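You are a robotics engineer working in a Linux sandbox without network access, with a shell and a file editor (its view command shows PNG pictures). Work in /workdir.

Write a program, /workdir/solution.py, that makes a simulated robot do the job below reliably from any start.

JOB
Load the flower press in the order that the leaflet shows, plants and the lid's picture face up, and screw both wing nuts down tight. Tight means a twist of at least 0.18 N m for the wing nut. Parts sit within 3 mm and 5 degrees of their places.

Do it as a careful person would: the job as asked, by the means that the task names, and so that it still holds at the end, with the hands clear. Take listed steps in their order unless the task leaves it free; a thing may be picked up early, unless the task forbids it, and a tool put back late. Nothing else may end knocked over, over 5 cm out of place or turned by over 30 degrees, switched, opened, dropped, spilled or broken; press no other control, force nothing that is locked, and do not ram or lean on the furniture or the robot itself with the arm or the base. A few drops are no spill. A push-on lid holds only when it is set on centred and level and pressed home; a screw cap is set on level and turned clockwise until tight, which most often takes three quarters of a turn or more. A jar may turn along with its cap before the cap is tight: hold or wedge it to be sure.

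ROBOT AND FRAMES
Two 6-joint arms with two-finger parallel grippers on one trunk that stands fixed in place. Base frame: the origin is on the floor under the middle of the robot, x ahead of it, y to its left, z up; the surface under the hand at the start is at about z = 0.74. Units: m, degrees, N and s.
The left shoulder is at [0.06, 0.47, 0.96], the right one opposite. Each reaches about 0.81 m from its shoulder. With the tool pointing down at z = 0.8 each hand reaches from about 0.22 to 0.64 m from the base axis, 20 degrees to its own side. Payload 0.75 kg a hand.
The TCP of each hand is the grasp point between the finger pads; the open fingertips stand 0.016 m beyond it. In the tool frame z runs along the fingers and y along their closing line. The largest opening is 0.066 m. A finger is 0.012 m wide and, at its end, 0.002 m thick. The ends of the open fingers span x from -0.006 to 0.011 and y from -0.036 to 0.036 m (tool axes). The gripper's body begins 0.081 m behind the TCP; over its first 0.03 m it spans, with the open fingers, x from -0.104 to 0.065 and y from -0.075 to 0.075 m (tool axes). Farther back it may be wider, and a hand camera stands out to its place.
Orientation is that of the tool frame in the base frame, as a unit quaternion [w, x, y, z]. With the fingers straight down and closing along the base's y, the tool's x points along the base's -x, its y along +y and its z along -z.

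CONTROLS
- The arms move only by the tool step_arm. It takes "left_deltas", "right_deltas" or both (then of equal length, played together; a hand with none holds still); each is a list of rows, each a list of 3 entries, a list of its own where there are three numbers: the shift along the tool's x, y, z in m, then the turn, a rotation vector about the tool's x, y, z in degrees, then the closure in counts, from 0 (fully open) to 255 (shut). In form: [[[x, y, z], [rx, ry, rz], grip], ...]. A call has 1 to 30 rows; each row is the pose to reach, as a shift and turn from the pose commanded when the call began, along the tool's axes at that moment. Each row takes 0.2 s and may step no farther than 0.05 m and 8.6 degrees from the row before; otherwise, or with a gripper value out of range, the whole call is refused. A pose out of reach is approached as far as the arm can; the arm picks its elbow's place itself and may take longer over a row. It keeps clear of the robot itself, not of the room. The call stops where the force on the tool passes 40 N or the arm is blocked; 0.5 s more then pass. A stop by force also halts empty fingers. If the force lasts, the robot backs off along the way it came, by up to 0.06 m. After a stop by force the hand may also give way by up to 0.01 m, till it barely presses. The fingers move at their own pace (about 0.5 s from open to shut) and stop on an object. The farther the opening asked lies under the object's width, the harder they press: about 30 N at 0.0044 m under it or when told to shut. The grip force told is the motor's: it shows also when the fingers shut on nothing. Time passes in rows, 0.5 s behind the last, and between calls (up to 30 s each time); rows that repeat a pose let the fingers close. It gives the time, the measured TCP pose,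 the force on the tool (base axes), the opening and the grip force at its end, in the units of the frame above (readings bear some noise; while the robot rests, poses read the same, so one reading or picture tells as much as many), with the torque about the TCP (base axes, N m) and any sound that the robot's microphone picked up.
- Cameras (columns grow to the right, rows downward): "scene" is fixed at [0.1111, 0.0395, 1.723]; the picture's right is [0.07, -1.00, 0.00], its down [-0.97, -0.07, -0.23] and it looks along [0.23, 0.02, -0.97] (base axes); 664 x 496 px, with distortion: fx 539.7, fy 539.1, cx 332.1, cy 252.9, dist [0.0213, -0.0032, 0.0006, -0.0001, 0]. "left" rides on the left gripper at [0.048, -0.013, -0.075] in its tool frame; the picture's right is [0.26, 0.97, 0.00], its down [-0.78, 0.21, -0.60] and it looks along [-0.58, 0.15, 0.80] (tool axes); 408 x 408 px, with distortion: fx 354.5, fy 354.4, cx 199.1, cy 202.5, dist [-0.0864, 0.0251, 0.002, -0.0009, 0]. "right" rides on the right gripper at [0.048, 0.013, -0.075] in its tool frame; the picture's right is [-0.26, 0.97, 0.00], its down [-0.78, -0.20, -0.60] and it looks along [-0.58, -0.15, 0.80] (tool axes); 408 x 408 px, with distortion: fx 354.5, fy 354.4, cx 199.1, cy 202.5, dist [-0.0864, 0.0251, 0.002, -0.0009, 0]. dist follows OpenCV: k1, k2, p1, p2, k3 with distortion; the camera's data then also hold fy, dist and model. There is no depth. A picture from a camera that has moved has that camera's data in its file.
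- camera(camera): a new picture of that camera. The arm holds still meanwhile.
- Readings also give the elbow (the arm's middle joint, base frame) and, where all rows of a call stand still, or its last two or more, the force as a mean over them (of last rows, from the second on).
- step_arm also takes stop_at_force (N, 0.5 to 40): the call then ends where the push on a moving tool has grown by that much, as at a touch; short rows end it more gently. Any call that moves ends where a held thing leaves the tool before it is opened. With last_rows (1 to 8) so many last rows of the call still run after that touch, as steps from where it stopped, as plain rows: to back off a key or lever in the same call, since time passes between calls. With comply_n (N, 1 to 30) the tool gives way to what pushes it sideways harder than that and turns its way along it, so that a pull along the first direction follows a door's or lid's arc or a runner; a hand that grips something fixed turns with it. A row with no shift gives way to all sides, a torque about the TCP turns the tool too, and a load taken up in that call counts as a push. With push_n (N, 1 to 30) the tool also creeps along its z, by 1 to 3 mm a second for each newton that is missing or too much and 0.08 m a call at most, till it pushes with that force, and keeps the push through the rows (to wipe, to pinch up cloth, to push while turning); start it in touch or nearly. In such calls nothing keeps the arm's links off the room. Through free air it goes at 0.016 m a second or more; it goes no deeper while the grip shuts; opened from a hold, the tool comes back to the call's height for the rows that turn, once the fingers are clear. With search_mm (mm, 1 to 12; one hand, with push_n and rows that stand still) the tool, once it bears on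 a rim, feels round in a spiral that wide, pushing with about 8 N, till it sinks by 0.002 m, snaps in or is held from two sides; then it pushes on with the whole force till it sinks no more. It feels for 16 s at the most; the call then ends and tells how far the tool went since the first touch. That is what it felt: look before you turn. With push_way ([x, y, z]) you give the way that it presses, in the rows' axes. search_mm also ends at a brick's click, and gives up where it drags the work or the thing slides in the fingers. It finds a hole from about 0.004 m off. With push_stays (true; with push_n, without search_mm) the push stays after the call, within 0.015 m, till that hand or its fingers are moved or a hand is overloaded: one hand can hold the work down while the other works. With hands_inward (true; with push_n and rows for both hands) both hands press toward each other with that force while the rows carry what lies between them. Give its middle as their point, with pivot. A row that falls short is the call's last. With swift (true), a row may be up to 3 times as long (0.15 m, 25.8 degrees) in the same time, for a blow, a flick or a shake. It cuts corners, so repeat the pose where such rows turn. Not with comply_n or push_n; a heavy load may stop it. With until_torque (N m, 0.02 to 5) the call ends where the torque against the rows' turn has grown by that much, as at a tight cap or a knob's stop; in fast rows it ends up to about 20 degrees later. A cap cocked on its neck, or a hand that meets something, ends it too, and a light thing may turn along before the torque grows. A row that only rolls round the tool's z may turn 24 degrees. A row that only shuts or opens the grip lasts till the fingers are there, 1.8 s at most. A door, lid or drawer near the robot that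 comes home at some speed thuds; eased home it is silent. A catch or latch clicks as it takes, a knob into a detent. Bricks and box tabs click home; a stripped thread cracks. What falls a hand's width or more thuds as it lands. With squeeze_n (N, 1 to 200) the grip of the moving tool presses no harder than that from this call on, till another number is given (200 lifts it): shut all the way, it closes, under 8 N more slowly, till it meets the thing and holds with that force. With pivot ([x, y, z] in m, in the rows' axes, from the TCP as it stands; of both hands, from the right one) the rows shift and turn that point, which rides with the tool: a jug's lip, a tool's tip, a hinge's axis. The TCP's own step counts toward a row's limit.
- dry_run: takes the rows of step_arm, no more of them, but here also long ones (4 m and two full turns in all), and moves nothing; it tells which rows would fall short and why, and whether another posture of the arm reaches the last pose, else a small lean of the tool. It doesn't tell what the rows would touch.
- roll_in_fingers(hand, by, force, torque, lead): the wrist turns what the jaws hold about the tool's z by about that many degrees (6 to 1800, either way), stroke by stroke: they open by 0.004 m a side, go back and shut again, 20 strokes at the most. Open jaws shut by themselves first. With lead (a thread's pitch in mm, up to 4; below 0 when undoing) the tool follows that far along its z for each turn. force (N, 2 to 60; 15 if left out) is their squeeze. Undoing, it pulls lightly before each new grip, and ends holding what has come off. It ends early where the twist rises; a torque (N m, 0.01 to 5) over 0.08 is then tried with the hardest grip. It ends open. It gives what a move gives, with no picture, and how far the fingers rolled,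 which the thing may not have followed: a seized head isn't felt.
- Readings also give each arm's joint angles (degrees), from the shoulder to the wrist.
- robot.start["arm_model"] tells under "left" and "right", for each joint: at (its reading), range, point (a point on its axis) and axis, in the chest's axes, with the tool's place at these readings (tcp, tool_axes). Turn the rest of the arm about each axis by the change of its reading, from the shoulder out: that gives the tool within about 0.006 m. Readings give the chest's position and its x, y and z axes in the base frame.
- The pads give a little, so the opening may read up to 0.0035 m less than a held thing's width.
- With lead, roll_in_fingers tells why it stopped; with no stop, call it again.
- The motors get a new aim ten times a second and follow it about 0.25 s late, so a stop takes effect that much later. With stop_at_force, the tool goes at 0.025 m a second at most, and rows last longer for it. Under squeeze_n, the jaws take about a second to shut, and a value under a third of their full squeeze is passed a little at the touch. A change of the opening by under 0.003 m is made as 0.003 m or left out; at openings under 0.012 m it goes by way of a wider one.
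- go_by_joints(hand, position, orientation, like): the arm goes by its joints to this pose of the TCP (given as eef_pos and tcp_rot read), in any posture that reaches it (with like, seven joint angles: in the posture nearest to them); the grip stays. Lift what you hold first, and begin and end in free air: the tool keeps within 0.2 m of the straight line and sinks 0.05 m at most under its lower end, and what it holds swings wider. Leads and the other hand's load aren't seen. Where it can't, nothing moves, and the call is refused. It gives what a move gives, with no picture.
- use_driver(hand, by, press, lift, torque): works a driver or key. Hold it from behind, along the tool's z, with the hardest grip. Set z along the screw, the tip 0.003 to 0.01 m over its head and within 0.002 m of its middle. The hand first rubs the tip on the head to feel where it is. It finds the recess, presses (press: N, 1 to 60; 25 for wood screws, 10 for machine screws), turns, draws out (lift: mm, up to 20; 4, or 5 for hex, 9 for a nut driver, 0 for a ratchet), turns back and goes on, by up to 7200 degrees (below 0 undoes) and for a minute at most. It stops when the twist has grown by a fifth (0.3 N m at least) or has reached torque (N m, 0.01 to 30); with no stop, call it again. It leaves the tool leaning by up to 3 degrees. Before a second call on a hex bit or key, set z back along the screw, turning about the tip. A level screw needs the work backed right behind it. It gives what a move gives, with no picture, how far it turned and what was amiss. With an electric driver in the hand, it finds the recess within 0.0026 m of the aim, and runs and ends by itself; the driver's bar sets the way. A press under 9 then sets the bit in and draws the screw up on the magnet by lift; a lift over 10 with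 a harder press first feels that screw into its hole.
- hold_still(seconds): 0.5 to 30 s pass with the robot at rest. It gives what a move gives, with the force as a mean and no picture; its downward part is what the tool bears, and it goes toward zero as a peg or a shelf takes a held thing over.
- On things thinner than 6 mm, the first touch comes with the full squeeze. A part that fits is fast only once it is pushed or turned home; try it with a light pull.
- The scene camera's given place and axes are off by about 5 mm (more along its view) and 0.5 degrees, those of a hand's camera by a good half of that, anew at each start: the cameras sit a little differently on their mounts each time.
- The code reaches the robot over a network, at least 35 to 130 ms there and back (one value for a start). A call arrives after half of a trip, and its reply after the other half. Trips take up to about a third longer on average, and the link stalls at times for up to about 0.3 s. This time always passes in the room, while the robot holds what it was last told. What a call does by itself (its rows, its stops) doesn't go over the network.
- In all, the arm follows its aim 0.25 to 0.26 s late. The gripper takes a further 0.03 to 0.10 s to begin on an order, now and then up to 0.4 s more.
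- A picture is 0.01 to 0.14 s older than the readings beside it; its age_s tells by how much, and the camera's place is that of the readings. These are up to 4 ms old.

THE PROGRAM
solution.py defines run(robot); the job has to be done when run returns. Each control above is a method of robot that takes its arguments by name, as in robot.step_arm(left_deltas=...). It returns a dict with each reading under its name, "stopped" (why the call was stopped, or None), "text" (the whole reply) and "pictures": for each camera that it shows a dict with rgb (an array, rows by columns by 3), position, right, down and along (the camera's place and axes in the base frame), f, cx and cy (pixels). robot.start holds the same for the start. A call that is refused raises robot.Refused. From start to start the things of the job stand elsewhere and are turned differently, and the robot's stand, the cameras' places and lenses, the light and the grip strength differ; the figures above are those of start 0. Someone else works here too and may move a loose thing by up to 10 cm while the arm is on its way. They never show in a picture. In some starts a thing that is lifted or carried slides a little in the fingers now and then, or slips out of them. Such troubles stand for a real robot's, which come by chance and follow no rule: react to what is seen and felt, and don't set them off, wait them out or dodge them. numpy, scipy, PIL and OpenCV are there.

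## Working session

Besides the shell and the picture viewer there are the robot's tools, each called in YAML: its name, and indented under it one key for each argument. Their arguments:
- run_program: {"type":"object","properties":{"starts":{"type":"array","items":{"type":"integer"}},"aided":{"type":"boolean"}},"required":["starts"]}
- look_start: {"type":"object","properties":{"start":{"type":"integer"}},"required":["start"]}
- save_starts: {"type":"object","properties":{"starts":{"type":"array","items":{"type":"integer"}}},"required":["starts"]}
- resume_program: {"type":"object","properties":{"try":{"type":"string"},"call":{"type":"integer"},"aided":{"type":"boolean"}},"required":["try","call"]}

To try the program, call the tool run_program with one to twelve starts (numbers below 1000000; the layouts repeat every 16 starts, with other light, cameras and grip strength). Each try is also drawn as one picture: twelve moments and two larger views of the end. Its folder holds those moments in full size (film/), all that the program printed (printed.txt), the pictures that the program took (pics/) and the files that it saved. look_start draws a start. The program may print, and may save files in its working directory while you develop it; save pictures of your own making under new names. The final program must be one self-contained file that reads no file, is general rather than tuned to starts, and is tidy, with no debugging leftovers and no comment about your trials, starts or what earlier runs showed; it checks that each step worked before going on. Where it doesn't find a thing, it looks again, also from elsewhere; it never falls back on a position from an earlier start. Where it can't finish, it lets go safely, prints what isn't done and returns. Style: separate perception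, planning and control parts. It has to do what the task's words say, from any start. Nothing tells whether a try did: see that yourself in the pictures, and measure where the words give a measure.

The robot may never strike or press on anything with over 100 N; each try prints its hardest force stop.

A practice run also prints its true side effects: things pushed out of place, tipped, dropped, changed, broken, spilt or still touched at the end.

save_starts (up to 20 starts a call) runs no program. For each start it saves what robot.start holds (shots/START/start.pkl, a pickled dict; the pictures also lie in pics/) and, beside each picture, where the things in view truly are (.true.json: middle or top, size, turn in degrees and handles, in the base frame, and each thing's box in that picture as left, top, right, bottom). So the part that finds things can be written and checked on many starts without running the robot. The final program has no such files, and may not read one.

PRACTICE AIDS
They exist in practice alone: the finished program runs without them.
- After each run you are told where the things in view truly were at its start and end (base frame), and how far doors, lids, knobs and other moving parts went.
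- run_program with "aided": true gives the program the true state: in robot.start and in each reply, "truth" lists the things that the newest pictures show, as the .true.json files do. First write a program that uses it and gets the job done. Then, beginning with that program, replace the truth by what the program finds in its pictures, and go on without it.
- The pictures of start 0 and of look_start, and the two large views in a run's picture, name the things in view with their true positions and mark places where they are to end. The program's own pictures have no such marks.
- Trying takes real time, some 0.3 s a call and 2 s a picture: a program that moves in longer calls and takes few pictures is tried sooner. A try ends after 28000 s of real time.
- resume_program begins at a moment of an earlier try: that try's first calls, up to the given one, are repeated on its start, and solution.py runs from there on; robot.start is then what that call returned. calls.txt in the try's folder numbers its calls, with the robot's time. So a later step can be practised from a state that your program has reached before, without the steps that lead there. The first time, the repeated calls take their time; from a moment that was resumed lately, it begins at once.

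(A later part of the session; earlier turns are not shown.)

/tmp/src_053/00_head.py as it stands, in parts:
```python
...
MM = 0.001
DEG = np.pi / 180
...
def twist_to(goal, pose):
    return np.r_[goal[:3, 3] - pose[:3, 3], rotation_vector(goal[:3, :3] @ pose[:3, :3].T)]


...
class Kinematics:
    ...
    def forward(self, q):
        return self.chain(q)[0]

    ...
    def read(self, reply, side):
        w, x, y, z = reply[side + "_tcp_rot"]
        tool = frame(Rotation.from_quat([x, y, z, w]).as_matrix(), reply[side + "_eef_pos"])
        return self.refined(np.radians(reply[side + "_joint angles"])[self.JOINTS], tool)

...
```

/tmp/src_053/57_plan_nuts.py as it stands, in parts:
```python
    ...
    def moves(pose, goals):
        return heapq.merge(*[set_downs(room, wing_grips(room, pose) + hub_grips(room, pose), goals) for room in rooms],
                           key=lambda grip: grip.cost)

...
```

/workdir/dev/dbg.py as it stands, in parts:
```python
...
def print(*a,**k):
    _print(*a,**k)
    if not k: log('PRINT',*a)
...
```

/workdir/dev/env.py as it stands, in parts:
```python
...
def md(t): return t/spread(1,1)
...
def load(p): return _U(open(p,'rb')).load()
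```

```bash
cd /workdir/runs/054_start178; awk '$1>=700 && $1<=745' log.txt | cut -c1-230; echo; awk '$1>=714 && $1<=736' moves.txt | cut -c1-230
```

```text
 703 1522    pic left 0.85 200 | base 16/18 lid 49/70 nut 99/110
 703 1522    pic scene 0.97 766 | base 67/69 lid 118/119 nut 89/110
 703 1522      vs base[1 0 0] y0 t0/0
 705 1524    pic left 0.88 184 | base 12/18 lid 38/51 nut 101/107
 705 1524      vs base[1 0 0] y0 t0/0
 711 1530    pic left 0.84 169 | base 18/18 lid 36/44 nut 80/104
 713 1533      bear 12 z787.1 [1.8, -0.5, -0.9] base [491 156 769] y-97 | nut0 z797 rel 287 | nut1 z799 rel 288 | board [456  55] y-90
 714 1534      bear 12 z786.5 [1.0, -0.1, 2.9] base [491 156 769] y-97 | nut0 z797 rel 287 | nut1 z799 rel 288 | board [456  55] y-90
 715 1535      bear 12 z786.3 [-0.1, 0.4, 6.6] base [491 156 769] y-97 | nut0 z797 rel 287 | nut1 z799 rel 288 | board [456  55] y-90
 716 1536      bear 12 z785.9 [3.1, -0.9, 10.3] base [491 156 769] y-97 | nut0 z797 rel 287 | nut1 z798 rel 288 | board [456  55] y-90
 717 1538    STROKE 
 717 1538      twist -0.06 wind 16 gap 13.8 z785.9 [2.1, -1.0, 9.6] base [491 156 769] y-97 | nut0 z797 rel 287 | nut1 z798 rel 288 | board [456  55] y-90
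 718 1544      twist 0.05 wind -48 gap 13.8 z785.5 [3.0, -1.4, 11.0] base [491 156 769] y-97 | nut0 z797 rel 223 | nut1 z798 rel 288 | board [456  55] y-90
 719 1548      twist 0.08 wind -113 gap 13.8 z785.7 [7.4, -2.6, 10.7] base [490 156 769] y-97 | nut0 z797 rel 158 | nut1 z799 rel 288 | board [455  55] y-90
 720 1551      twist 0.08 wind -151 gap 13.8 z785.5 [5.1, -2.2, 10.9] base [486 156 769] y-98 | nut0 z797 rel 122 | nut1 z799 rel 288 | board [455  55] y-90
 720 1551    -> False
 721 1554    TEXT left hand out of reach, approached as far as the arm can: row 1 (row 1: the arm can't take that pose from this posture; short by 0.0 m and 3.0 degrees)
 726 1564    _SEARCH nut@[499 229 786] t0 [498.7 229.5 786.4] 
 726 1564    -> True
 726 1564    pic left 0.93 106 | nut 65/68
 732 1574      bear 12 z785.3 [2.5, -2.9, 3.5] base [550 131 769] y-91 | nut0 z797 rel 125 | nut1 z799 rel 287 | board [461  53] y-91
 733 1575      bear 12 z785.3 [1.6, -0.7, 3.8] base [550 131 769] y-91 | nut0 z797 rel 125 | nut1 z799 rel 287 | board [461  53] y-91
 734 1577      bear 12 z784.9 [-0.6, -0.2, 3.5] base [550 131 769] y-91 | nut0 z797 rel 125 | nut1 z799 rel 287 | board [461  53] y-91
 735 1578      bear 12 z784.6 [0.4, -1.7, 9.0] base [550 131 769] y-91 | nut0 z797 rel 125 | nut1 z798 rel 287 | board [461  53] y-91
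 736 1579    !! the left hand does not hold what it should
 736 1579  PRINT Trying again, as the left hand does not hold what it should
 736 1579  RECOVER
 742 1589  SURVEY

714 l n3 q [28.5 41.  78.  -0.2 61.7 15.7] cmd-q [ 0.1 -0.6 -0.5  0.1  0.5 -0.1] F [1.0, -0.1, 2.9] gap 21.9 
715 l n3 q [28.4 41.1 78.  -0.2 61.9 15.7] cmd-q [ 0.1 -0.2 -0.2  0.1  0.3 -0.1] F [-0.1, 0.4, 6.6] gap 21.9 
716 l n3 q [28.4 41.1 78.1 -0.2 61.7 15.7] cmd-q [ 0.1  0.1 -0.1  0.1  0.5 -0.2] F [3.1, -0.9, 10.3] gap 21.8 
717 l n3 q [28.5 41.1 78.1 -0.1 61.7 15.7] cmd-q [ 0.1  0.1 -0.2 -0.   0.5 -0.1] F [2.1, -1.0, 9.6] gap 13.8 
718 l n19 q [ 28.9  40.5  79.2  -1.2  60.4 -47.9] cmd-q [ 0.4  0.1  0.1  0.2  0.4 -0.3] F [3.0, -1.4, 11.0] gap 13.8 
719 l n19 q [  28.8   39.1   81.9   -0.9   57.2 -113.1] cmd-q [ 0.4  0.   0.4  0.3  0.9 -0.4] F [7.4, -2.6, 10.7] gap 13.8 
720 l n12 q [  28.5   38.7   82.7    0.5   56.6 -151.2] cmd-q [ 0.   0.1  0.5  0.4  0.8 -0.6] F [5.1, -2.2, 10.9] gap 13.8 
721 l n3 q [  28.5   38.6   82.7    0.6   56.6 -151.3] cmd-q [ 0.   0.2  0.5  0.2  0.9 -0.5] F [0.4, -0.6, 4.3] gap 21.8 left hand out of reach, approached as far as the arm can: row 1 (row 1: the arm can't take that pose from thi
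722 l n3 q [  28.5   36.9   85.9    0.6   53.2 -151.2] cmd-q [ 0.  -0.6 -4.4  0.   4.2  0. ] F [5.5, -3.0, 3.6] gap 21.4 
723 l n3 q [  28.7   36.8   86.     0.8   52.9 -151.3] cmd-q [-0.2 -0.5 -4.5 -0.2  4.6  0.1] F [1.4, -1.8, 2.5] gap 55.7 
724 l n24 q [28.3 40.1 80.1  0.5 60.3 14.2] cmd-q [-0.2 -0.2 -5.  -0.2  3.5  0.9] F [-0.8, 0.8, 9.2] gap 55.7 
725 l n4 q [28.4 39.7 80.9  0.8 59.3 28.2] cmd-q [-0.5 -0.  -5.3 -0.3  4.   0.5] F [-0.9, -1.0, 6.6] gap 55.7 
727 l n14 q [29.  45.  70.6  0.1 65.1 33.7] cmd-q [ 0.1  1.5 -6.7  0.   3.8  0.7] F [-9.5, 6.5, 12.3] gap 54.9 
728 l n5 q [29.  46.  68.7  0.5 66.  34.3] cmd-q [-0.4  1.4 -7.2  0.1  3.8  0.5] F [-10.4, 5.6, 10.3] gap 55.0 
729 l n4 q [29.  46.4 67.8  0.2 66.1 34.3] cmd-q [-0.4  1.1 -7.3 -0.   4.  -0. ] F [-9.3, 5.8, 6.7] gap 55.2 
730 l n3 q [29.1 46.4 67.7  0.5 65.4 34.3] cmd-q [-0.5 -0.4 -7.3 -0.   4.7 -0.1] F [1.0, -2.1, -1.1] gap 55.7 
731 l n3 q [29.1 46.4 67.6  0.5 65.4 34.3] cmd-q [-0.6 -0.4 -7.3 -0.   4.7 -0. ] F [0.5, -0.8, -1.4] gap 21.8 
732 l n3 q [29.1 46.3 68.1  0.6 65.  34.3] cmd-q [-0.6  0.5 -7.3 -0.2  5.2 -0.1] F [2.5, -2.9, 3.5] gap 21.8 
733 l n3 q [29.1 46.3 68.1  0.6 65.1 34.3] cmd-q [-0.5  0.9 -7.  -0.1  5.  -0.1] F [1.6, -0.7, 3.8] gap 21.8 
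734 l n3 q [29.1 46.3 68.2  0.6 65.2 34.3] cmd-q [-0.5  1.4 -6.8 -0.1  5.  -0.1] F [-0.6, -0.2, 3.5] gap 21.8 
735 l n3 q [29.  46.3 68.2  0.6 65.1 34.3] cmd-q [-0.5  1.8 -6.6 -0.1  5.  -0. ] F [0.4, -1.7, 9.0] gap 21.9 
736 l n3 q [29.3 46.3 68.2  0.5 65.  34.3] cmd-q [-0.8  1.8 -6.5 -0.   5.2 -0.1] F [0.8, -2.2, 10.0] gap 0.0 
```

```bash
cd /workdir/runs; grep -l "can't take" 0[345]*/moves.txt | head -50; grep -h "can't take" 0[45]*/moves.txt | cut -c1-330 | head -40; sed -n 1,214p ../src/00_head.py | sed -n 95,214p
```

```text
045_start24/moves.txt
054_start172/moves.txt
054_start178/moves.txt
1173 l n3 q [24.9 43.8 72.4  3.5 61.8 44. ] cmd-q [ 0.1  2.5  1.2 -0.2  0.4 -2.1] F [0.7, -0.8, 0.1] gap 21.6 left hand out of reach, approached as far as the arm can: row 1 (row 1: the arm can't take that pose from this posture; short by 0.0 m and 4.0 degrees)
717 l n3 q [  35.7   50.4   59.8    0.8   67.9 -150.9] cmd-q [-0.1  0.2  0.4 -0.1  0.6 -0.4] F [-0.3, 0.0, 2.2] gap 21.8 left hand out of reach, approached as far as the arm can: row 1 (row 1: the arm can't take that pose from this posture; short by 0.0 m and 3.0 degrees)
1058 l n3 q [  39.6   54.1   52.6    1.8   71.  -151.3] cmd-q [-0.4  0.3  0.6  0.1  0.5 -0.4] F [-1.9, 0.8, 0.5] gap 21.0 left hand out of reach, approached as far as the arm can: row 1 (row 1: the arm can't take that pose from this posture; short by 0.0 m and 3.0 degrees)
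721 l n3 q [  28.5   38.6   82.7    0.6   56.6 -151.3] cmd-q [ 0.   0.2  0.5  0.2  0.9 -0.5] F [0.4, -0.6, 4.3] gap 21.8 left hand out of reach, approached as far as the arm can: row 1 (row 1: the arm can't take that pose from this posture; short by 0.0 m and 3.0 degrees)
def slant(pose):
    return np.arccos(np.clip(pose[2, 2], -1, 1))


def wrapped(angle, period=2 * np.pi):
    return (angle + period / 2) % period - period / 2


def angle_about(axis, start, end):
    """The turn about a unit axis that brings one direction nearest to another."""
    return np.arctan2(axis @ np.cross(start, end), start @ end - (axis @ start) * (axis @ end))


def squared_up(matrix):
    u, _, vt = np.linalg.svd(matrix)
    return u @ vt


def spread(lengths, angles):
    """Standard deviations of a twist, from millimetres and degrees."""
    return np.r_[np.broadcast_to(lengths, 3) * MM, np.broadcast_to(angles, 3) * DEG]


DOWN = turn(y=np.pi)


class Kinematics:
    """One arm as its motors read it: waist, shoulder, elbow, forearm roll, wrist pitch, wrist roll."""

    JOINTS = [0, 1, 3, 4, 5, 6]

    def __init__(self, model, chest):
        self.zero = np.radians(model["at"])[self.JOINTS]
        self.limits = np.radians(model["range"])[self.JOINTS].T + np.outer([1, -1], [3, 1, 3, 3, 3, 3]) * DEG
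        self.axes = unit(np.array(model["axis"])[self.JOINTS])
        self.points = np.array(model["point"])[self.JOINTS] + chest
        self.tool = frame(squared_up(np.transpose(model["tool_axes"])), np.add(model["tcp"], chest))
        self.shoulder, elbow, wrist = self.points[[1, 2, 4]]
        self.upper, self.fore = np.linalg.norm(elbow - self.shoulder), np.linalg.norm(wrist - elbow)
        self.wrist_in_tool = apply(inverse(self.tool), wrist)
        self.big_zero = self.zero[:3] - self._big_joints(wrist)

    def chain(self, q):
        """The tool's pose, and a point on each joint's axis with that axis."""
        axes, origin = np.eye(3), np.zeros(3)
        points, directions = [], []
        for axis, point, angle in zip(self.axes, self.points, q - self.zero):
            points.append(axes @ point + origin)
            directions.append(axes @ axis)
            axes = axes @ rotation(axis * angle)
            origin = points[-1] - axes @ point
        return frame(axes, origin) @ self.tool, np.array(points), np.array(directions)

    def forward(self, q):
        return self.chain(q)[0]

    def jacobian(self, q):
        tool, points, axes = self.chain(q)
        return np.c_[np.cross(axes, tool[:3, 3] - points), axes].T

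    def refined(self, q, tool):
        """Joint angles that agree both with rounded angles and with a rounded tool pose."""
        weight = 1 / spread(0.05, 0.05)
        jacobian = self.jacobian(q) * weight[:, None]
        miss = twist_to(tool, self.forward(q)) * weight
        return q + np.linalg.solve(jacobian.T @ jacobian + np.eye(6) / (0.05 * DEG) ** 2, jacobian.T @ miss)

    def read(self, reply, side):
        w, x, y, z = reply[side + "_tcp_rot"]
        tool = frame(Rotation.from_quat([x, y, z, w]).as_matrix(), reply[side + "_eef_pos"])
        return self.refined(np.radians(reply[side + "_joint angles"])[self.JOINTS], tool)

    def load(self, q):
        """Rough torque of the arm's own weight on each joint, in N m."""
        tool, points, axes = self.chain(q)
        centres = np.array([(points[1] + points[2]) / 2, points[3], apply(tool, (-0.01, 0, -0.11))])
        weights = np.array([[0, 0, 0], [8, 7, 8], [0, 7, 8], [0, 0, 8], [0, 0, 8], [0, 0, 8]])
        levers = weights @ centres - weights.sum(1)[:, None] * points
        return axes[:, 1] * levers[:, 0] - axes[:, 0] * levers[:, 1]

    def stretch(self, tool):
        return np.linalg.norm(apply(tool, self.wrist_in_tool) - self.shoulder) / (self.upper + self.fore)

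    def _big_joints(self, wrist):
        x, y, z = wrist - self.shoulder
        cosine = (x * x + y * y + z * z - self.upper ** 2 - self.fore ** 2) / (2 * self.upper * self.fore)
        bend = np.arccos(np.clip(cosine, -1, 1))
        lean = np.arctan2(np.hypot(x, y), z) - np.arctan2(self.fore * np.sin(bend),
                                                          self.upper + self.fore * np.cos(bend))
        return np.array([self.axes[0, 2] * np.arctan2(y, x), lean, bend])

    def posture(self, tool):
        """Joint angles for a tool pose, elbow up and wrist bent down; limits are not looked at."""
        q = self.zero.copy()
        q[:3] = self.big_zero + self._big_joints(apply(tool, self.wrist_in_tool))
        rest = tool[:3, :3] @ self.tool[:3, :3].T
        for axis, angle in zip(self.axes[:3], q - self.zero):
            rest = rotation(-axis * angle) @ rest
        roll, pitch, spin = self.axes[3:]
        bend = angle_about(pitch, roll, spin)
        by_pitch = np.sign(bend) * np.arccos(np.clip(roll @ rest @ spin, -1, 1)) - bend
        by_roll = angle_about(roll, rotation(pitch * by_pitch) @ spin, rest @ spin)
        rest = rotation(-pitch * by_pitch) @ rotation(-roll * by_roll) @ rest
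        q[3:] = wrapped(q[3:] + [by_roll, by_pitch, angle_about(spin, pitch, rest @ pitch)])
        return q

    def wind(self, q):
        """How far the wrist is wound back for a clockwise turn of a tool that points down."""
        return -np.sign(self.axes[5] @ self.tool[:3, 2]) * q[5]

    def strain(self, q):
        """How awkward a posture is: a nearly straight arm is unsteady, and a wrist near its limits is short of room."""
        return (35 * DEG / (q[2] - self.big_zero[2])) ** 2 + (20 * DEG / q[4]) ** 2 + (q[5] / (150 * DEG)) ** 4

    def comfortable(self, q, margin=0.0):
        """Whether a posture keeps clear of the joints' limits, of full stretch and of a straight wrist."""
        room = margin * DEG * np.array([2, 1, 5, 5, 5, 8])
        inside = np.all(q > self.limits[0] + room) and np.all(q < self.limits[1] - room)
        bent = q[2] - self.big_zero[2] > 16 * DEG + room[2] and q[4] > 12 * DEG + room[4]
        return bool(inside and bent and abs(q[3]) < 125 * DEG - room[3])
```

```bash
cd /workdir/runs/054_start172; ls | head -20; grep -n "" calls.txt | sed -n 712,730p | cut -c1-400; cat ../../dev/env.py
```

```text
calls.txt
film
film.png
log.txt
moves.txt
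pics
printed.txt
s0022.pkl
s0058.pkl
s0095.pkl
s0131.pkl
s0182.pkl
s0218.pkl
s0266.pkl
s0307.pkl
s0346.pkl
s0379.pkl
s0387.pkl
s0396.pkl
s0420.pkl
712:712 1647.4 s step_arm
713:713 1648.8 s step_arm
714:714 1653.9 s step_arm
715:715 1658.3 s step_arm
716:716 1661.9 s step_arm
717:717 1663.7 s step_arm
718:718 1664.8 s step_arm
719:719 1667.0 s step_arm
720:720 1672.4 s step_arm
721:721 1673.8 s step_arm
722:722 1673.8 s camera
723:723 1678.4 s step_arm
724:724 1681.0 s step_arm
725:725 1682.0 s step_arm
726:726 1683.3 s step_arm
727:727 1684.4 s step_arm
728:728 1685.6 s step_arm
729:729 1686.8 s step_arm
730:730 1688.2 s step_arm
import glob,pickle,sys,time,os
import numpy as np
for f in sorted(glob.glob('/workdir/src/*.py')): exec(compile(open(f).read(),f,'exec'))
np.set_printoptions(precision=2,suppress=True,linewidth=220)
KIND={'corrugated card':'card','pansy blotter':'pansy','fern blotter':'fern','flower press lid':'lid'}
def things_of(t): return t['things'] if isinstance(t,dict) else t
def data(s): return pickle.load(open(glob.glob(f'/workdir/runs/011_start{s}/data.pkl')[0],'rb'))
STARTS=[0,1,2,4,5,6,8,9,13,14,15,40]
def draw(view,fit=None,sc=2,box=None):
    im=cv2.resize((255*(view.image[:,:,::-1]/255)**.75).astype(np.uint8),None,fx=sc,fy=sc,interpolation=cv2.INTER_CUBIC)
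    for e in (fit.edges if fit else []):
        if not len(e.points): continue
        u=view.project(apply(e.thing.pose(),e.points));ok=e.found&(abs(e.misses(view.camera.pose(),e.thing.pose()))<1)
        for q,o in zip(u,ok): cv2.circle(im,tuple(np.round(((q+.5)*sc-.5)*16).astype(int)),14,(255,255,0) if o else (255,0,255),-1,cv2.LINE_AA,4)
    return im
def sheet(ims,cols,out='/workdir/view/m.png'):
    H=max(i.shape[0] for i in ims);W=max(i.shape[1] for i in ims);M=np.zeros(((len(ims)+cols-1)//cols*H,cols*W,3),np.uint8)
    for k,i in enumerate(ims): M[k//cols*H:k//cols*H+i.shape[0],k%cols*W:k%cols*W+i.shape[1]]=i
    cv2.imwrite(out,M)
def md(t): return t/spread(1,1)
class _U(pickle.Unpickler):
    def persistent_load(self,k): return eval(k,globals())
def load(p): return _U(open(p,'rb')).load()
```

```bash
cd /workdir/runs; awk '$1>=1053 && $1<=1072' 054_start172/moves.txt | cut -c1-130; awk '$1>=1050 && $1<=1085' 054_start172/log.txt | cut -c1-200; echo; awk '$1>=1165 && $1<=1180' 045_start24/moves.txt | cut -c1-130;  awk '$1>=1165 && $1<=1185' 045_start24/log.txt | cut -c1-200
cat > /tmp/fk.py <<'E'
exec(open('/workdir/dev/env.py').read())
import re
run,a,b=sys.argv[1],int(sys.argv[2]),int(sys.argv[3])
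sc,*_=load(sorted(glob.glob(f'/workdir/runs/{run}/s0*.pkl'))[-1])
for l in open(f'/workdir/runs/{run}/moves.txt'):
    n=int(l.split()[0])
    if a<=n<=b:
        side={'l':'left','r':'right'}[l.split()[1]];k=sc.hands[side].kinematics
        q,d=[np.array(x.split(),float)*DEG for x in re.findall(r'\[([^\]]*)\]',l)[:2]]
        T,C=k.forward(q),k.forward(q+d);e=twist_to(T,C)
        print(n,'read',T[:3,3]/MM,'z',T[:3,2],'read-cmd',md(e))
E
cd /workdir; export OMP_NUM_THREADS=1; python3 /tmp/fk.py 054_start172 712 732; python3 /tmp/fk.py 054_start178 717 732
```

```text
1053 l n3 q [39.3 59.5 42.   1.1 79.6 27.3] cmd-q [-0.1 -0.1  0.6 -0.1  0.  -0.4] F [-1.8, 1.2, 9.4] gap 21.0 
1054 l n3 q [39.3 59.4 42.2  1.1 79.5 27.3] cmd-q [-0.1 -0.   0.4 -0.1  0.2 -0.4] F [2.8, -1.5, 14.0] gap 13.0 
1055 l n19 q [ 39.2  58.4  44.2  -0.1  77.8 -36.7] cmd-q [ 0.8 -0.4  0.8  0.1 -0.3 -0.4] F [0.0, 1.3, 7.1] gap 13.0 
1056 l n19 q [  39.5   55.    50.9    0.1   72.4 -101.6] cmd-q [ 0.4  0.2  0.3  0.2  0.5 -0.5] F [1.4, -1.1, 9.8] gap 13.0 
1057 l n15 q [  39.4   54.1   52.8    1.7   70.8 -151.3] cmd-q [-0.3  0.3  0.5  0.2  0.7 -0.4] F [3.7, -3.8, 10.2] gap 13.0 
1058 l n3 q [  39.6   54.1   52.6    1.8   71.  -151.3] cmd-q [-0.4  0.3  0.6  0.1  0.5 -0.4] F [-1.9, 0.8, 0.5] gap 21.0 left han
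1059 l n3 q [  39.2   51.5   57.7    1.6   66.4 -151.6] cmd-q [ 0.3  0.2 -6.6  0.2  5.5  0.3] F [5.1, -2.7, 6.1] gap 21.0 
1060 l n3 q [  39.2   51.5   57.5    1.6   66.5 -151.6] cmd-q [ 0.3  0.2 -6.4  0.1  5.4  0.3] F [-0.5, 1.7, 2.0] gap 56.1 
1061 l n24 q [38.5 56.1 48.7  1.4 74.7 13.3] cmd-q [ 0.8  2.3 -8.6  0.2  6.1  2. ] F [-0.4, 0.7, 13.3] gap 55.9 
1062 l n4 q [38.7 55.5 50.   1.3 73.6 27.5] cmd-q [ 0.5  2.5 -9.   0.3  6.5  1.5] F [1.2, 1.0, 14.8] gap 56.1 
1064 l n3 q [38.7 55.5 49.8  1.3 74.1 27.6] cmd-q [ 0.5  2.5 -8.8  0.4  6.   1.4] F [-1.6, 1.6, -0.4] gap 65.9 
1065 l n8 q [38.7 52.  53.1  1.3 76.7 27.4] cmd-q [  0.4   0.  -10.3   0.2   6.7   0.3] F [-0.4, -0.2, -1.0] gap 65.9 
1066 l n3 q [38.7 52.  53.   1.3 76.7 27.3] cmd-q [  0.4   0.  -10.3   0.2   6.7   0.3] F [0.9, -0.4, -1.6] gap 65.9 
1067 r n3 q [  0.2 -38.6 134.7   0.2  84.3   0.4] cmd-q [-0.4 -0.7 -0.4  0.2 -0.3 -0.4] F [-0.2, -0.1, 0.4] gap 65.9 
1068 r n8 q [  0.5 -38.2 125.3   0.2  94.1   1.1] cmd-q [-0.  -0.4 -1.   0.2 -0.  -0.2] F [-1.8, -0.5, -2.0] gap 65.9 
1069 r n3 q [  0.5 -38.2 125.2   0.2  94.1   1.1] cmd-q [-0.  -0.4 -0.9  0.2 -0.  -0.2] F [-1.8, 0.1, -1.6] gap 65.9 
1070 l n24 q [ -0.5 -32.  129.7  -0.1  84.2  -1.2] cmd-q [ 2.6 -0.1 -4.8  0.2  4.1  2.8] F [1.5, -0.6, 0.3] gap 65.9 
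1071 l n5 q [ -3.5 -37.6 134.4  -0.1  84.7  -3.6] cmd-q [ 3.5  0.5 -5.   0.1  3.9  3.7] F [2.1, -0.8, 0.1] gap 65.9 
1072 r n5 q [  0.4 -37.5 134.5  -0.1  83.6   0.2] cmd-q [-0.8 -0.6 -0.1  0.2 -0.4 -0.9] F [0.4, 0.6, 0.8] gap 65.9 
1050 2367      bear 12 z787.5 [2.0, -1.9, -0.1] base [519 173 769] y-97 | nut1 z798 rel 110 | nut0 z796 rel 322 | board [469  62] y-92
1051 2368      bear 12 z786.7 [0.1, -0.7, 1.6] base [519 173 769] y-96 | nut1 z798 rel 110 | nut0 z796 rel 323 | board [469  62] y-92
1052 2369      bear 12 z786.2 [-0.6, 0.0, 7.1] base [519 173 769] y-96 | nut1 z798 rel 110 | nut0 z796 rel 323 | board [469  62] y-92
1053 2370      bear 12 z785.9 [-1.8, 1.2, 9.4] base [519 173 769] y-96 | nut1 z798 rel 110 | nut0 z796 rel 323 | board [468  62] y-92
1054 2372    STROKE 
1054 2372      twist 0.05 wind 27 gap 13.0 z785.8 [2.8, -1.5, 14.0] base [520 174 769] y-97 | nut1 z798 rel 99 | nut0 z796 rel 324 | board [469  62] y-92
1055 2378      twist 0.11 wind -37 gap 13.0 z786.0 [0.0, 1.3, 7.1] base [519 173 769] y-97 | nut1 z798 rel 34 | nut0 z796 rel 323 | board [468  61] y-92
1056 2383      twist -0.04 wind -102 gap 13.0 z786.0 [1.4, -1.1, 9.8] base [512 174 769] y-101 | nut1 z798 rel 333 | nut0 z796 rel 324 | board [468  62] y-92
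1057 2387      twist 0.12 wind -151 gap 13.0 z785.8 [3.7, -3.8, 10.2] base [509 175 769] y-102 | nut1 z798 rel 284 | nut0 z796 rel 323 | board [468  62] y-92
1057 2387    -> False
1058 2389    TEXT left hand out of reach, approached as far as the arm can: row 1 (row 1: the arm can't take that pose from this posture; short by 0.0 m and 3.0 degrees)
1063 2399    _SEARCH nut@[509 105 787] t0 [508.8 104.6 786.8] 
1063 2399    -> False
1063 2399    !! the nut is not where it was
1063 2399  PRINT Trying again, as the nut is not where it was
1063 2399  RECOVER
1069 2409  SURVEY
1073 2418    pic scene 0.60 582 | base 5/70 lid 24/150 nut 0/85 nut 0/101
1076 2425    pic left 0.60 549 | base 4/71 lid 22/147 nut 0/80 nut 0/100
1078 2429    pic left 0.99 292 | 
1080 2432    pic left 1.00 317 | 
1085 2452    pic right 0.56 498 | base 10/70 lid 19/146 nut 1/84 nut 0/92

1165 l n3 q [25.  43.7 72.7  3.3 61.7 56. ] cmd-q [-0.3  1.3  0.4 -0.   0.2 -0.7] F [0.4, 0.9, 7.7] gap 21.6 
1166 l n3 q [25.  43.9 72.4  3.3 62.  55.9] cmd-q [-0.2  1.4  0.8 -0.  -0.1 -0.6] F [-0.7, 0.2, 10.2] gap 22.0 
1167 l n3 q [25.  43.9 72.4  3.5 61.9 55.8] cmd-q [-0.2  1.4  0.8 -0.2  0.  -0.4] F [0.8, -1.2, 14.0] gap 14.0 
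1168 l n19 q [25.  43.8 72.4  3.4 61.9 53.8] cmd-q [  0.5   1.8  -0.2  -1.    0.6 -62.4] F [0.1, 1.0, 4.3] gap 14.0 stopped in row
1169 l n3 q [25.  43.8 72.4  3.4 61.9 53.8] cmd-q [-0.   0.8  0.6  0.  -0.  -0. ] F [0.8, 0.4, 6.0] gap 14.0 
1170 l n4 q [25.  43.9 72.4  3.4 61.9 49.8] cmd-q [ 0.   1.6  1.  -0.1  0.1 -1. ] F [1.0, -0.8, 10.7] gap 14.0 
1171 l n4 q [25.  43.9 72.4  3.4 61.8 45.6] cmd-q [ 0.   2.1  1.1 -0.1  0.3 -1.7] F [0.8, -0.5, 15.4] gap 14.8 
1172 l n3 q [25.  43.9 72.4  3.6 61.8 43.5] cmd-q [ 0.1  2.4  1.2 -0.3  0.3 -1.5] F [1.2, -1.6, 18.6] gap 15.2 
1173 l n3 q [24.9 43.8 72.4  3.5 61.8 44. ] cmd-q [ 0.1  2.5  1.2 -0.2  0.4 -2.1] F [0.7, -0.8, 0.1] gap 21.6 left hand out of rea
1165 2649      bear 12 z785.7 [0.4, 0.9, 7.7] base [482 182 769] y-130 | nut0 z796 rel 182 | nut1 z796 rel 321 | board [451 115] y-91
1166 2650      bear 12 z785.6 [-0.7, 0.2, 10.2] base [482 182 769] y-130 | nut0 z796 rel 182 | nut1 z796 rel 321 | board [451 115] y-91
1167 2652    STROKE 
1167 2652      twist -0.03 wind 56 gap 14.0 z785.4 [0.8, -1.2, 14.0] base [482 182 769] y-130 | nut0 z796 rel 182 | nut1 z796 rel 322 | board [451 115] y-91
1168 2653      TEXT stopped in row 3 (left hand): the torque grew by the amount asked; the commanded pose is now the measured one
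1169 2654        bear 20 z785.7 [0.8, 0.4, 6.0] base [481 183 769] y-130 | nut0 z796 rel 184 | nut1 z796 rel 321 | board [451 115] y-91
1170 2656      twist 0.28 wind 50 gap 14.0 z785.5 [1.0, -0.8, 10.7] base [481 183 769] y-130 | nut0 z796 rel 182 | nut1 z796 rel 321 | board [451 115] y-91
1171 2657      twist 0.48 wind 46 gap 14.8 z785.2 [0.8, -0.5, 15.4] base [481 183 769] y-130 | nut0 z796 rel 182 | nut1 z796 rel 321 | board [451 115] y-91
1172 2658      twist 0.54 wind 43 gap 15.2 z785.2 [1.2, -1.6, 18.6] base [481 183 769] y-130 | nut0 z796 rel 182 | nut1 z796 rel 321 | board [451 115] y-91
1172 2658    -> True
1173 2661    TEXT left hand out of reach, approached as far as the arm can: row 1 (row 1: the arm can't take that pose from this posture; short by 0.0 m and 4.0 degrees)
1173 2661    !! the left arm fell short of a pose
1173 2661  PRINT )
712 read [513.75 142.12 801.43] z [-0.02 -0.02 -1.  ] read-cmd [-1.16 -1.96  0.95 -0.24 -0.19 -0.06]
713 read [514.03 141.92 801.43] z [-0.02 -0.02 -1.  ] read-cmd [-0.83 -2.6   1.93 -0.44 -0.3  -0.02]
714 read [513.29 141.24 801.44] z [-0.02 -0.01 -1.  ] read-cmd [ 0.31  0.15  0.51 -0.14  0.11  0.96]
715 read [511.67 141.64 801.12] z [ 0.01 -0.01 -1.  ] read-cmd [ 3.05 -1.42  2.48 -0.49 -0.51  0.63]
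716 read [511.11 142.86 801.92] z [ 0.02 -0.03 -1.  ] read-cmd [ 3.23 -3.49  2.53 -0.7  -0.97  0.31]
717 read [511.07 142.49 802.41] z [ 0.02 -0.03 -1.  ] read-cmd [ 3.13 -3.82  3.98 -0.78 -0.91  0.34]
718 read [508.3  144.58 802.24] z [ 0.05 -0.05 -1.  ] read-cmd [-11.11   7.29 -29.81   0.55   0.59   0.14]
719 read [506.97 143.2  802.71] z [ 0.04 -0.05 -1.  ] read-cmd [-12.44   5.9  -29.34   0.33   0.75   0.15]
720 read [509.8  148.54 790.97] z [-0.03 -0.01 -1.  ] read-cmd [-15.74   9.56 -32.65   1.03   1.57  -1.14]
721 read [509.42 147.26 790.46] z [-0.03 -0.02 -1.  ] read-cmd [-16.11   7.44 -32.59   0.98   1.49  -0.73]
723 read [528.75 128.44 789.12] z [-0.04 -0.   -1.  ] read-cmd [-14.56  14.8  -25.99   1.01   1.72  -0.09]
724 read [527.99 127.29 787.7 ] z [-0.05  0.   -1.  ] read-cmd [ -8.96  12.04 -14.44  -0.     0.35  -0.05]
725 read [521.12 134.02 775.9 ] z [-0.04 -0.   -1.  ] read-cmd [-13.     9.87 -28.58   0.75   0.82   0.04]
726 read [517.46 136.64 770.5 ] z [-0.05  0.01 -1.  ] read-cmd [-16.3   12.24 -33.47   1.16   1.38   0.05]
727 read [514.91 138.04 763.15] z [-0.06  0.01 -1.  ] read-cmd [-16.44  11.91 -33.16   1.14   1.52   0.17]
728 read [515.11 138.32 762.14] z [-0.06  0.02 -1.  ] read-cmd [-12.75   9.69 -24.56   0.53   0.49   0.24]
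729 read [514.78 137.34 762.14] z [-0.06  0.02 -1.  ] read-cmd [-11.     8.46 -20.54   0.29   0.16   0.23]
730 read [513.14 133.63 762.62] z [-0.06  0.01 -1.  ] read-cmd [-13.28   4.41 -21.08   0.07   0.19  -0.3 ]
731 read [513.14 133.63 762.62] z [-0.06  0.01 -1.  ] read-cmd [-13.28   4.41 -21.08   0.07   0.19  -0.3 ]
732 read [504.91 140.03 793.89] z [-0.06  0.01 -1.  ] read-cmd [-15.87  11.68 -44.93   1.61   2.16  -0.14]
717 read [500.4  231.08 800.88] z [-0.01  0.01 -1.  ] read-cmd [ 1.13  0.38 -0.06 -0.19 -0.35  0.2 ]
718 read [499.85 231.11 801.14] z [ 0.01  0.02 -1.  ] read-cmd [ 3.96  2.46  1.32 -0.14 -0.61  0.59]
719 read [498.38 231.81 801.16] z [ 0.03 -0.   -1.  ] read-cmd [ 7.    1.06  1.89 -0.42 -1.26  0.63]
720 read [496.13 231.4  801.02] z [ 0.03 -0.02 -1.  ] read-cmd [ 6.   -1.9   3.18 -0.37 -1.38  0.4 ]
721 read [496.23 231.02 801.89] z [ 0.03 -0.03 -1.  ] read-cmd [ 6.27 -2.72  4.06 -0.62 -1.48  0.4 ]
722 read [493.18 232.75 802.43] z [ 0.06 -0.04 -1.  ] read-cmd [-12.11   6.68 -25.18   0.4    0.69   0.04]
723 read [492.69 230.43 802.91] z [ 0.06 -0.05 -1.  ] read-cmd [-12.3    4.19 -24.67   0.07   0.42  -0.15]
724 read [496.41 233.14 800.52] z [-0.01 -0.   -1.  ] read-cmd [-16.85   6.38 -24.98   0.66   1.57  -0.99]
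725 read [495.32 231.76 800.38] z [-0.   -0.01 -1.  ] read-cmd [-17.94   3.65 -24.55   0.4    1.25  -0.82]
727 read [516.84 216.29 800.7 ] z [-0.01  0.   -1.  ] read-cmd [-16.92  10.47 -18.34   0.68   1.22  -0.59]
728 read [520.53 212.78 800.51] z [-0.01 -0.   -1.  ] read-cmd [-21.11   7.74 -21.89   1.06   1.7   -0.9 ]
729 read [524.17 211.86 801.07] z [-0.01 -0.   -1.  ] read-cmd [-21.49   7.51 -25.39   1.06   1.93  -0.39]
730 read [525.88 208.76 801.56] z [ 0.   -0.01 -1.  ] read-cmd [-22.64   7.1  -39.96   1.46   2.62  -0.36]
731 read [526.37 208.49 802.04] z [ 0.01 -0.01 -1.  ] read-cmd [-23.05   6.21 -40.     1.46   2.62  -0.56]
732 read [525.22 208.77 800.59] z [ 0.01 -0.01 -1.  ] read-cmd [-20.34   4.02 -31.09   0.62   1.49  -0.39]
```

```bash
cd /workdir/runs; for f in $(grep -l "out of reach" 0[2345]*/moves.txt); do echo "== $f"; grep -B1 -A3 "out of reach" $f | cut -c1-330 | head -14; done | head -120; python3 /tmp/fk.py 054_start172 697 711
```

```text
== 029_start6/moves.txt
535 r n5 q [ 79.   58.5  68.  -80.5  45.6 109.4] cmd-q [ 0.5  0.4 -0.2 -0.4  0.   1.2] F [0.0, -3.2, 1.1] gap 38.8 
536 r n4 q [ 78.9  58.6  67.8 -81.1  45.4 110.3] cmd-q [ 0.6  1.5 -0.5 -0.7 -0.1  1.6] F [-0.1, -1.3, 2.1] gap 38.8 right hand out of reach, approached as far as the arm can: row 2 (row 2: the arm would meet the robot's body; short by 0.005 m and 0.0 degrees)
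537 r n5 q [ 78.9  58.7  67.7 -81.6  45.6 110.6] cmd-q [ 0.6  2.3 -0.5 -0.4  0.2  1.7] F [0.2, -0.6, 1.6] gap 38.8 right hand out of reach, approached as far as the arm can: row 2 (row 2: the arm would meet the robot's body; short by 0.003 m and 0.0 degrees)
538 r n5 q [ 78.9  58.7  67.7 -81.7  45.6 111. ] cmd-q [ 0.7  3.1 -0.6  0.2 -0.2  1.4] F [0.1, -0.1, 1.1] gap 38.8 right hand out of reach, approached as far as the arm can: row 2 (row 2: the arm would meet the robot's body; short by 0.004 m and 0.0 degrees)
539 r n5 q [ 78.9  58.7  67.7 -81.3  45.8 110.4] cmd-q [ 0.8  4.  -0.8  0.  -0.4  1.4] F [-0.2, -2.2, 0.7] gap 38.8 right hand out of reach, approached as far as the arm can: row 2 (row 2: the arm would meet the robot's body; short by 0.003 m and 0.0 degrees)
540 r n3 q [ 78.9  58.7  67.7 -81.2  45.8 110.4] cmd-q [ 0.8  4.  -0.8 -0.1 -0.4  1.4] F [-0.2, -1.6, 0.9] gap 55.8 
541 r n8 q [ 78.9  52.9  69.6 -76.5  47.3 103.7] cmd-q [ 0.5  2.   0.1 -0.6 -0.6  2.1] F [0.6, 2.5, -2.4] gap 55.8 
542 r n3 q [ 78.9  52.8  69.7 -76.7  47.2 103.7] cmd-q [ 0.5  2.   0.1 -0.4 -0.5  2.1] F [0.4, 5.6, -2.3] gap 65.8 
--
581 l n24 q [ 65.9  45.9  78.2 -14.6 103.7 -12.9] cmd-q [ 0.5 -0.1 -0.3  0.4  0.2 -0.5] F [-2.1, 3.4, 0.3] gap 66.0 
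582 l n14 q [ 75.3  62.3  54.  -35.1 118.2 -25. ] cmd-q [ 0.8  0.4 -1.1  0.9 -0.2  0.1] F [-1.2, 6.3, 2.5] gap 66.0 left hand out of reach, approached as far as the arm can: row 13 (row 13: the arm would meet the robot's body; short by 0.004 m and 0.0 degrees)
585 l n24 q [ 32.9  40.4  80.6 -40.5  89.3 -75.5] cmd-q [ 0.1  0.7 -0.6  0.2 -0.  -0.1] F [-3.7, 1.2, 0.2] gap 66.0 
586 l n6 q [ 32.5  52.4  63.  -40.7  92.9 -79.5] cmd-q [ 0.   0.8 -0.8  0.3  0.2  0. ] F [-3.2, 3.2, 1.0] gap 66.0 
588 l n24 q [  8.3  45.2  73.1  12.4  96.3 -28.5] cmd-q [ 0.1 -1.1  1.3  0.3 -0.7  0.5] F [4.1, -0.1, -1.3] gap 66.0 
== 030_start6/moves.txt
3 l n23 q [ 84.    5.3 104.1  -1.   69.5  84.5] cmd-q [ 0.  -0.9 -0.2  1.2  0.3 -0.5] F [-1.3, -2.3, 0.0] gap 66.0 
4 l n15 q [ 83.8  14.8 112.7  -1.   52.3  84.6] cmd-q [-0.   5.4  1.9  1.1 -7.1 -0.9] F [0.5, -1.8, 1.0] gap 66.0 left hand out of reach, approached as far as the arm can: row 11 (row 11: the arm would meet the robot's body; short by 0.013 m and 0.0 degrees)
== 045_start24/moves.txt
1172 l n3 q [25.  43.9 72.4  3.6 61.8 43.5] cmd-q [ 0.1  2.4  1.2 -0.3  0.3 -1.5] F [1.2, -1.6, 18.6] gap 15.2 
1173 l n3 q [24.9 43.8 72.4  3.5 61.8 44. ] cmd-q [ 0.1  2.5  1.2 -0.2  0.4 -2.1] F [0.7, -0.8, 0.1] gap 21.6 left hand out of reach, approached as far as the arm can: row 1 (row 1: the arm can't take that pose from this posture; short by 0.0 m and 4.0 degrees)
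== 047_start96/moves.txt
1043 l n3 q [ 62.6  18.3 119.3  -1.3  44.3 -90. ] cmd-q [-0.1 -1.7 -0.3 -0.  -0.7 -0.6] F [-0.9, -0.8, -1.2] gap 55.8 
1044 l n24 q [ 61.6  18.8 118.7  -1.2  44.7 -60.9] cmd-q [ -0.9  -1.9   0.7   0.5  -1.4 135.3] F [0.6, 2.0, 2.0] gap 55.8 left hand out of reach, approached as far as the arm can: row 5 (row 5: the arm would meet the robot's body; short by 0.0 m and 5.0 degrees)
1045 l n3 q [ 61.3  18.9 118.4  -1.4  44.5 -60.8] cmd-q [ 0.3 -0.9 -0.1  0.2  0.2 -0.1] F [2.9, 1.1, 0.9] gap 65.3 
1046 l n8 q [ 61.8  12.8 115.8  -0.8  53.3 -60.8] cmd-q [-0.1 -1.9 -0.7 -0.2  0.3 -0.5] F [-0.4, 0.5, -1.3] gap 65.7 
1047 l n3 q [ 61.8  12.7 115.8  -0.8  53.2 -60.8] cmd-q [-0.2 -1.9 -0.7 -0.2  0.3 -0.5] F [-0.3, 0.0, -1.7] gap 65.7 
--
1101 l n3 q [ 62.6  17.3 120.4  -1.   43.4 -91.4] cmd-q [-0.6 -2.  -0.3 -0.2 -0.2 -0.6] F [-0.1, 0.4, -0.6] gap 55.8 
1102 l n24 q [ 62.5  17.6 120.1  -1.9  43.6 -70.5] cmd-q [ -2.1  -1.4  -0.1   1.2  -0.  144. ] F [0.5, 3.9, 1.4] gap 55.8 left hand out of reach, approached as far as the arm can: row 4 (row 4: the arm would meet the robot's body; short by 0.001 m and 7.0 degrees)
1103 l n3 q [ 62.2  17.6 119.7  -2.1  43.5 -70.5] cmd-q [ 0.4 -0.8 -0.1  0.2  0.2 -0. ] F [2.0, -1.0, -0.5] gap 65.3 
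1104 l n8 q [ 62.5  11.5 116.9  -1.6  52.3 -70.2] cmd-q [-0.1 -2.  -0.7 -0.   0.4 -0.9] F [0.1, -0.1, -2.0] gap 65.7 
1105 l n3 q [ 62.6  11.5 116.9  -1.6  52.3 -70.2] cmd-q [-0.1 -1.9 -0.6  0.   0.4 -1. ] F [-0.1, 0.9, -2.3] gap 65.7 
--
1156 l n3 q [ 62.4  16.7 121.4  -0.9  41.3 -92.3] cmd-q [-0.3 -1.9 -0.2 -0.4 -0.2 -0.8] F [0.6, -0.8, -1.8] gap 55.8 
1157 l n24 q [ 62.6  17.2 120.9  -2.6  41.9 -73. ] cmd-q [ -2.1  -0.9  -1.    1.4   1.8 145.5] F [-1.0, 2.5, 0.1] gap 55.8 left hand out of reach, approached as far as the arm can: row 4 (row 4: the arm would meet the robot's body; short by 0.001 m and 10.0 degrees)
== 054_start172/moves.txt
716 l n15 q [  35.7   50.4   59.9    0.7   67.8 -150.9] cmd-q [-0.1  0.1  0.3  0.   0.8 -0.4] F [7.1, -4.5, 9.7] gap 13.9 
717 l n3 q [  35.7   50.4   59.8    0.8   67.9 -150.9] cmd-q [-0.1  0.2  0.4 -0.1  0.6 -0.4] F [-0.3, 0.0, 2.2] gap 21.8 left hand out of reach, approached as far as the arm can: row 1 (row 1: the arm can't take that pose from this posture; short by 0.0 m and 3.0 degrees)
718 l n3 q [  35.7   48.1   64.4    0.8   63.6 -150.9] cmd-q [-0.1  0.  -6.   0.1  5.2 -0.2] F [5.5, -4.3, 4.7] gap 21.6 
719 l n3 q [  35.8   48.    64.5    1.1   63.6 -150.9] cmd-q [-0.2  0.1 -6.1 -0.2  5.2 -0.2] F [-0.6, -1.0, 0.6] gap 55.9 
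720 l n24 q [35.  52.7 57.6  1.6 70.7 13.6] cmd-q [-0.1  0.5 -7.5 -0.1  5.1  1.2] F [0.7, 0.0, 6.2] gap 55.6 
--
1057 l n15 q [  39.4   54.1   52.8    1.7   70.8 -151.3] cmd-q [-0.3  0.3  0.5  0.2  0.7 -0.4] F [3.7, -3.8, 10.2] gap 13.0 
1058 l n3 q [  39.6   54.1   52.6    1.8   71.  -151.3] cmd-q [-0.4  0.3  0.6  0.1  0.5 -0.4] F [-1.9, 0.8, 0.5] gap 21.0 left hand out of reach, approached as far as the arm can: row 1 (row 1: the arm can't take that pose from this posture; short by 0.0 m and 3.0 degrees)
1059 l n3 q [  39.2   51.5   57.7    1.6   66.4 -151.6] cmd-q [ 0.3  0.2 -6.6  0.2  5.5  0.3] F [5.1, -2.7, 6.1] gap 21.0 
1060 l n3 q [  39.2   51.5   57.5    1.6   66.5 -151.6] cmd-q [ 0.3  0.2 -6.4  0.1  5.4  0.3] F [-0.5, 1.7, 2.0] gap 56.1 
1061 l n24 q [38.5 56.1 48.7  1.4 74.7 13.3] cmd-q [ 0.8  2.3 -8.6  0.2  6.1  2. ] F [-0.4, 0.7, 13.3] gap 55.9 
== 054_start176/moves.txt
138 l n11 q [ 63.3  42.   76.2   4.6  56.6 -29.1] cmd-q [ 0.4 -1.1  0.3 -0.6 -0.4  0.4] F [-0.6, -0.7, 0.2] gap 0.0 
139 l n11 q [ 63.3  43.5  77.    4.5  54.4 -29.5] cmd-q [ 0.5  1.1  0.7 -0.7 -2.9 -0.1] F [0.0, -0.2, 0.4] gap 0.0 left hand out of reach, approached as far as the arm can: row 6 (row 6: the arm would meet the other arm; short by 0.006 m and 0.0 degrees)
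140 l n3 q [ 63.3  43.6  77.    4.5  54.4 -29.5] cmd-q [ 0.  -1.3 -0.6 -0.   0.   0. ] F [-0.2, 0.3, 0.8] gap 0.0 
141 l n8 q [ 63.7  39.6  76.1   4.   60.6 -29. ] cmd-q [-0.1 -2.5 -1.9 -0.   0.5  0.4] F [0.4, -0.4, -1.6] gap 0.0 
142 l n3 q [ 63.7  39.6  75.9   3.8  60.8 -28.9] cmd-q [-0.1 -2.5 -1.8  0.2  0.2  0.3] F [-0.4, 0.0, -3.0] gap 65.5 
143 r n3 q [ 94.6  44.6  77.7 -82.3  96.2 -35.9] cmd-q [ 0.2 -0.9 -0.4 -0.9  0.2 -0.1] F [0.4, -1.1, 1.6] gap 66.0 
144 r n8 q [ 94.7  40.6  77.4 -82.5  97.  -40.4] cmd-q [ 0.3 -2.6 -1.8 -1.   0.7 -1.9] F [-0.1, 0.4, -1.4] gap 66.0 right hand out of reach, approached as far as the arm can: row 6 (row 6: the arm would meet the other arm; short by 0.009 m and 0.0 degrees)
145 r n3 q [ 94.7  40.5  77.3 -82.5  97.  -40.4] cmd-q [-0.  -1.1 -0.5  0.   0.   0. ] F [0.4, 0.5, -1.2] gap 66.0 
146 l n24 q [ 63.8  39.5  75.7   3.7  60.7 -28.8] cmd-q [-63.2 -77.4  56.8  -3.7  23.   28.6] F [0.7, -1.3, -1.6] gap 65.5 left hand out of reach, approached as far as the arm can: row 1 (row 1: the arm would meet the other arm; short by 0.009 m and 1.0 degrees)
147 l n3 q [ 63.8  39.4  75.7   3.7  60.7 -28.8] cmd-q [ 0.  -1.1 -0.6 -0.   0.   0. ] F [0.8, -1.5, -0.4] gap 65.5 
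148 l n8 q [ 64.1  35.9  72.7   2.9  67.8 -27.9] cmd-q [ 0.  -2.2 -1.5  0.4  0.2 -0.1] F [1.4, -0.5, -6.4] gap 65.5 
149 l n3 q [ 64.1  35.9  72.7   2.8  67.8 -27.9] cmd-q [ 0.  -2.1 -1.5  0.5  0.2 -0.2] F [-0.1, 0.7, -6.5] gap 65.5 
150 r n3 q [ 94.8  39.9  76.7 -83.2  97.6 -40.8] cmd-q [-0.1 -0.5  0.   0.6 -0.6  0.5] F [-0.1, -1.9, 4.3] gap 65.8 
151 r n8 q [ 94.8  36.8  74.7 -83.5  98.4 -45. ] cmd-q [ 0.2 -2.8 -2.1 -0.5  0.6 -3. ] F [0.5, -0.4, -1.9] gap 66.0 right hand out of reach, approached as far as the arm can: row 5 (row 5: the arm would meet the other arm; short by 0.012 m and 0.0 degrees)
== 054_start178/moves.txt
720 l n12 q [  28.5   38.7   82.7    0.5   56.6 -151.2] cmd-q [ 0.   0.1  0.5  0.4  0.8 -0.6] F [5.1, -2.2, 10.9] gap 13.8 
721 l n3 q [  28.5   38.6   82.7    0.6   56.6 -151.3] cmd-q [ 0.   0.2  0.5  0.2  0.9 -0.5] F [0.4, -0.6, 4.3] gap 21.8 left hand out of reach, approached as far as the arm can: row 1 (row 1: the arm can't take that pose from this posture; short by 0.0 m and 3.0 degrees)
722 l n3 q [  28.5   36.9   85.9    0.6   53.2 -151.2] cmd-q [ 0.  -0.6 -4.4  0.   4.2  0. ] F [5.5, -3.0, 3.6] gap 21.4 
723 l n3 q [  28.7   36.8   86.     0.8   52.9 -151.3] cmd-q [-0.2 -0.5 -4.5 -0.2  4.6  0.1] F [1.4, -1.8, 2.5] gap 55.7 
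724 l n24 q [28.3 40.1 80.1  0.5 60.3 14.2] cmd-q [-0.2 -0.2 -5.  -0.2  3.5  0.9] F [-0.8, 0.8, 9.2] gap 55.7 
697 read [509.95 140.81 801.18] z [-0.01 -0.02 -1.  ] read-cmd [-0.97 -1.32  1.   -0.09  0.2   0.46]
698 read [509.64 143.87 801.01] z [-0.   -0.02 -1.  ] read-cmd [ 0.22 -2.15  2.44 -0.38 -0.21  0.47]
699 read [509.77 144.16 801.99] z [-0.01 -0.02 -1.  ] read-cmd [ 0.36 -1.86  3.42 -0.54 -0.1   0.64]
700 read [512.69 142.45 810.36] z [ 0.   -0.02 -1.  ] read-cmd [ -7.34   4.83 -25.25   1.83   2.27   0.24]
701 read [512.12 142.85 810.35] z [ 0.   -0.02 -1.  ] read-cmd [ -8.1    4.96 -25.25   1.87   2.49   0.27]
702 read [515.34 142.21 801.91] z [-0.02 -0.02 -1.  ] read-cmd [ -8.01   1.99 -24.19   1.61   2.29  -0.51]
703 read [515.4  142.59 802.85] z [-0.01 -0.02 -1.  ] read-cmd [ -8.17   1.3  -23.2    1.63   2.16  -0.44]
705 read [515.49 143.33 802.83] z [-0.01 -0.02 -1.  ] read-cmd [ -7.29   8.4  -28.34   1.83   2.74   0.13]
706 read [514.86 143.37 803.34] z [-0.02 -0.02 -1.  ] read-cmd [ -8.32   9.52 -28.89   2.14   3.01  -0.  ]
707 read [518.28 139.79 805.81] z [ 0.   -0.03 -1.  ] read-cmd [ -6.59   7.96 -27.09   1.9    2.33   0.05]
708 read [515.43 141.77 805.8 ] z [-0.01 -0.02 -1.  ] read-cmd [ -7.04   2.57 -13.51   1.22   1.24   0.02]
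709 read [514.09 142.29 805.81] z [-0.02 -0.02 -1.  ] read-cmd [ -7.97   2.81 -12.99   1.31   1.53  -0.06]
710 read [513.87 142.05 801.9 ] z [-0.02 -0.02 -1.  ] read-cmd [-5.12  0.42 -7.94  0.66  0.77  0.08]
711 read [513.87 142.05 801.9 ] z [-0.02 -0.02 -1.  ] read-cmd [-2.73 -1.25 -2.5   0.2   0.11 -0.02]
```

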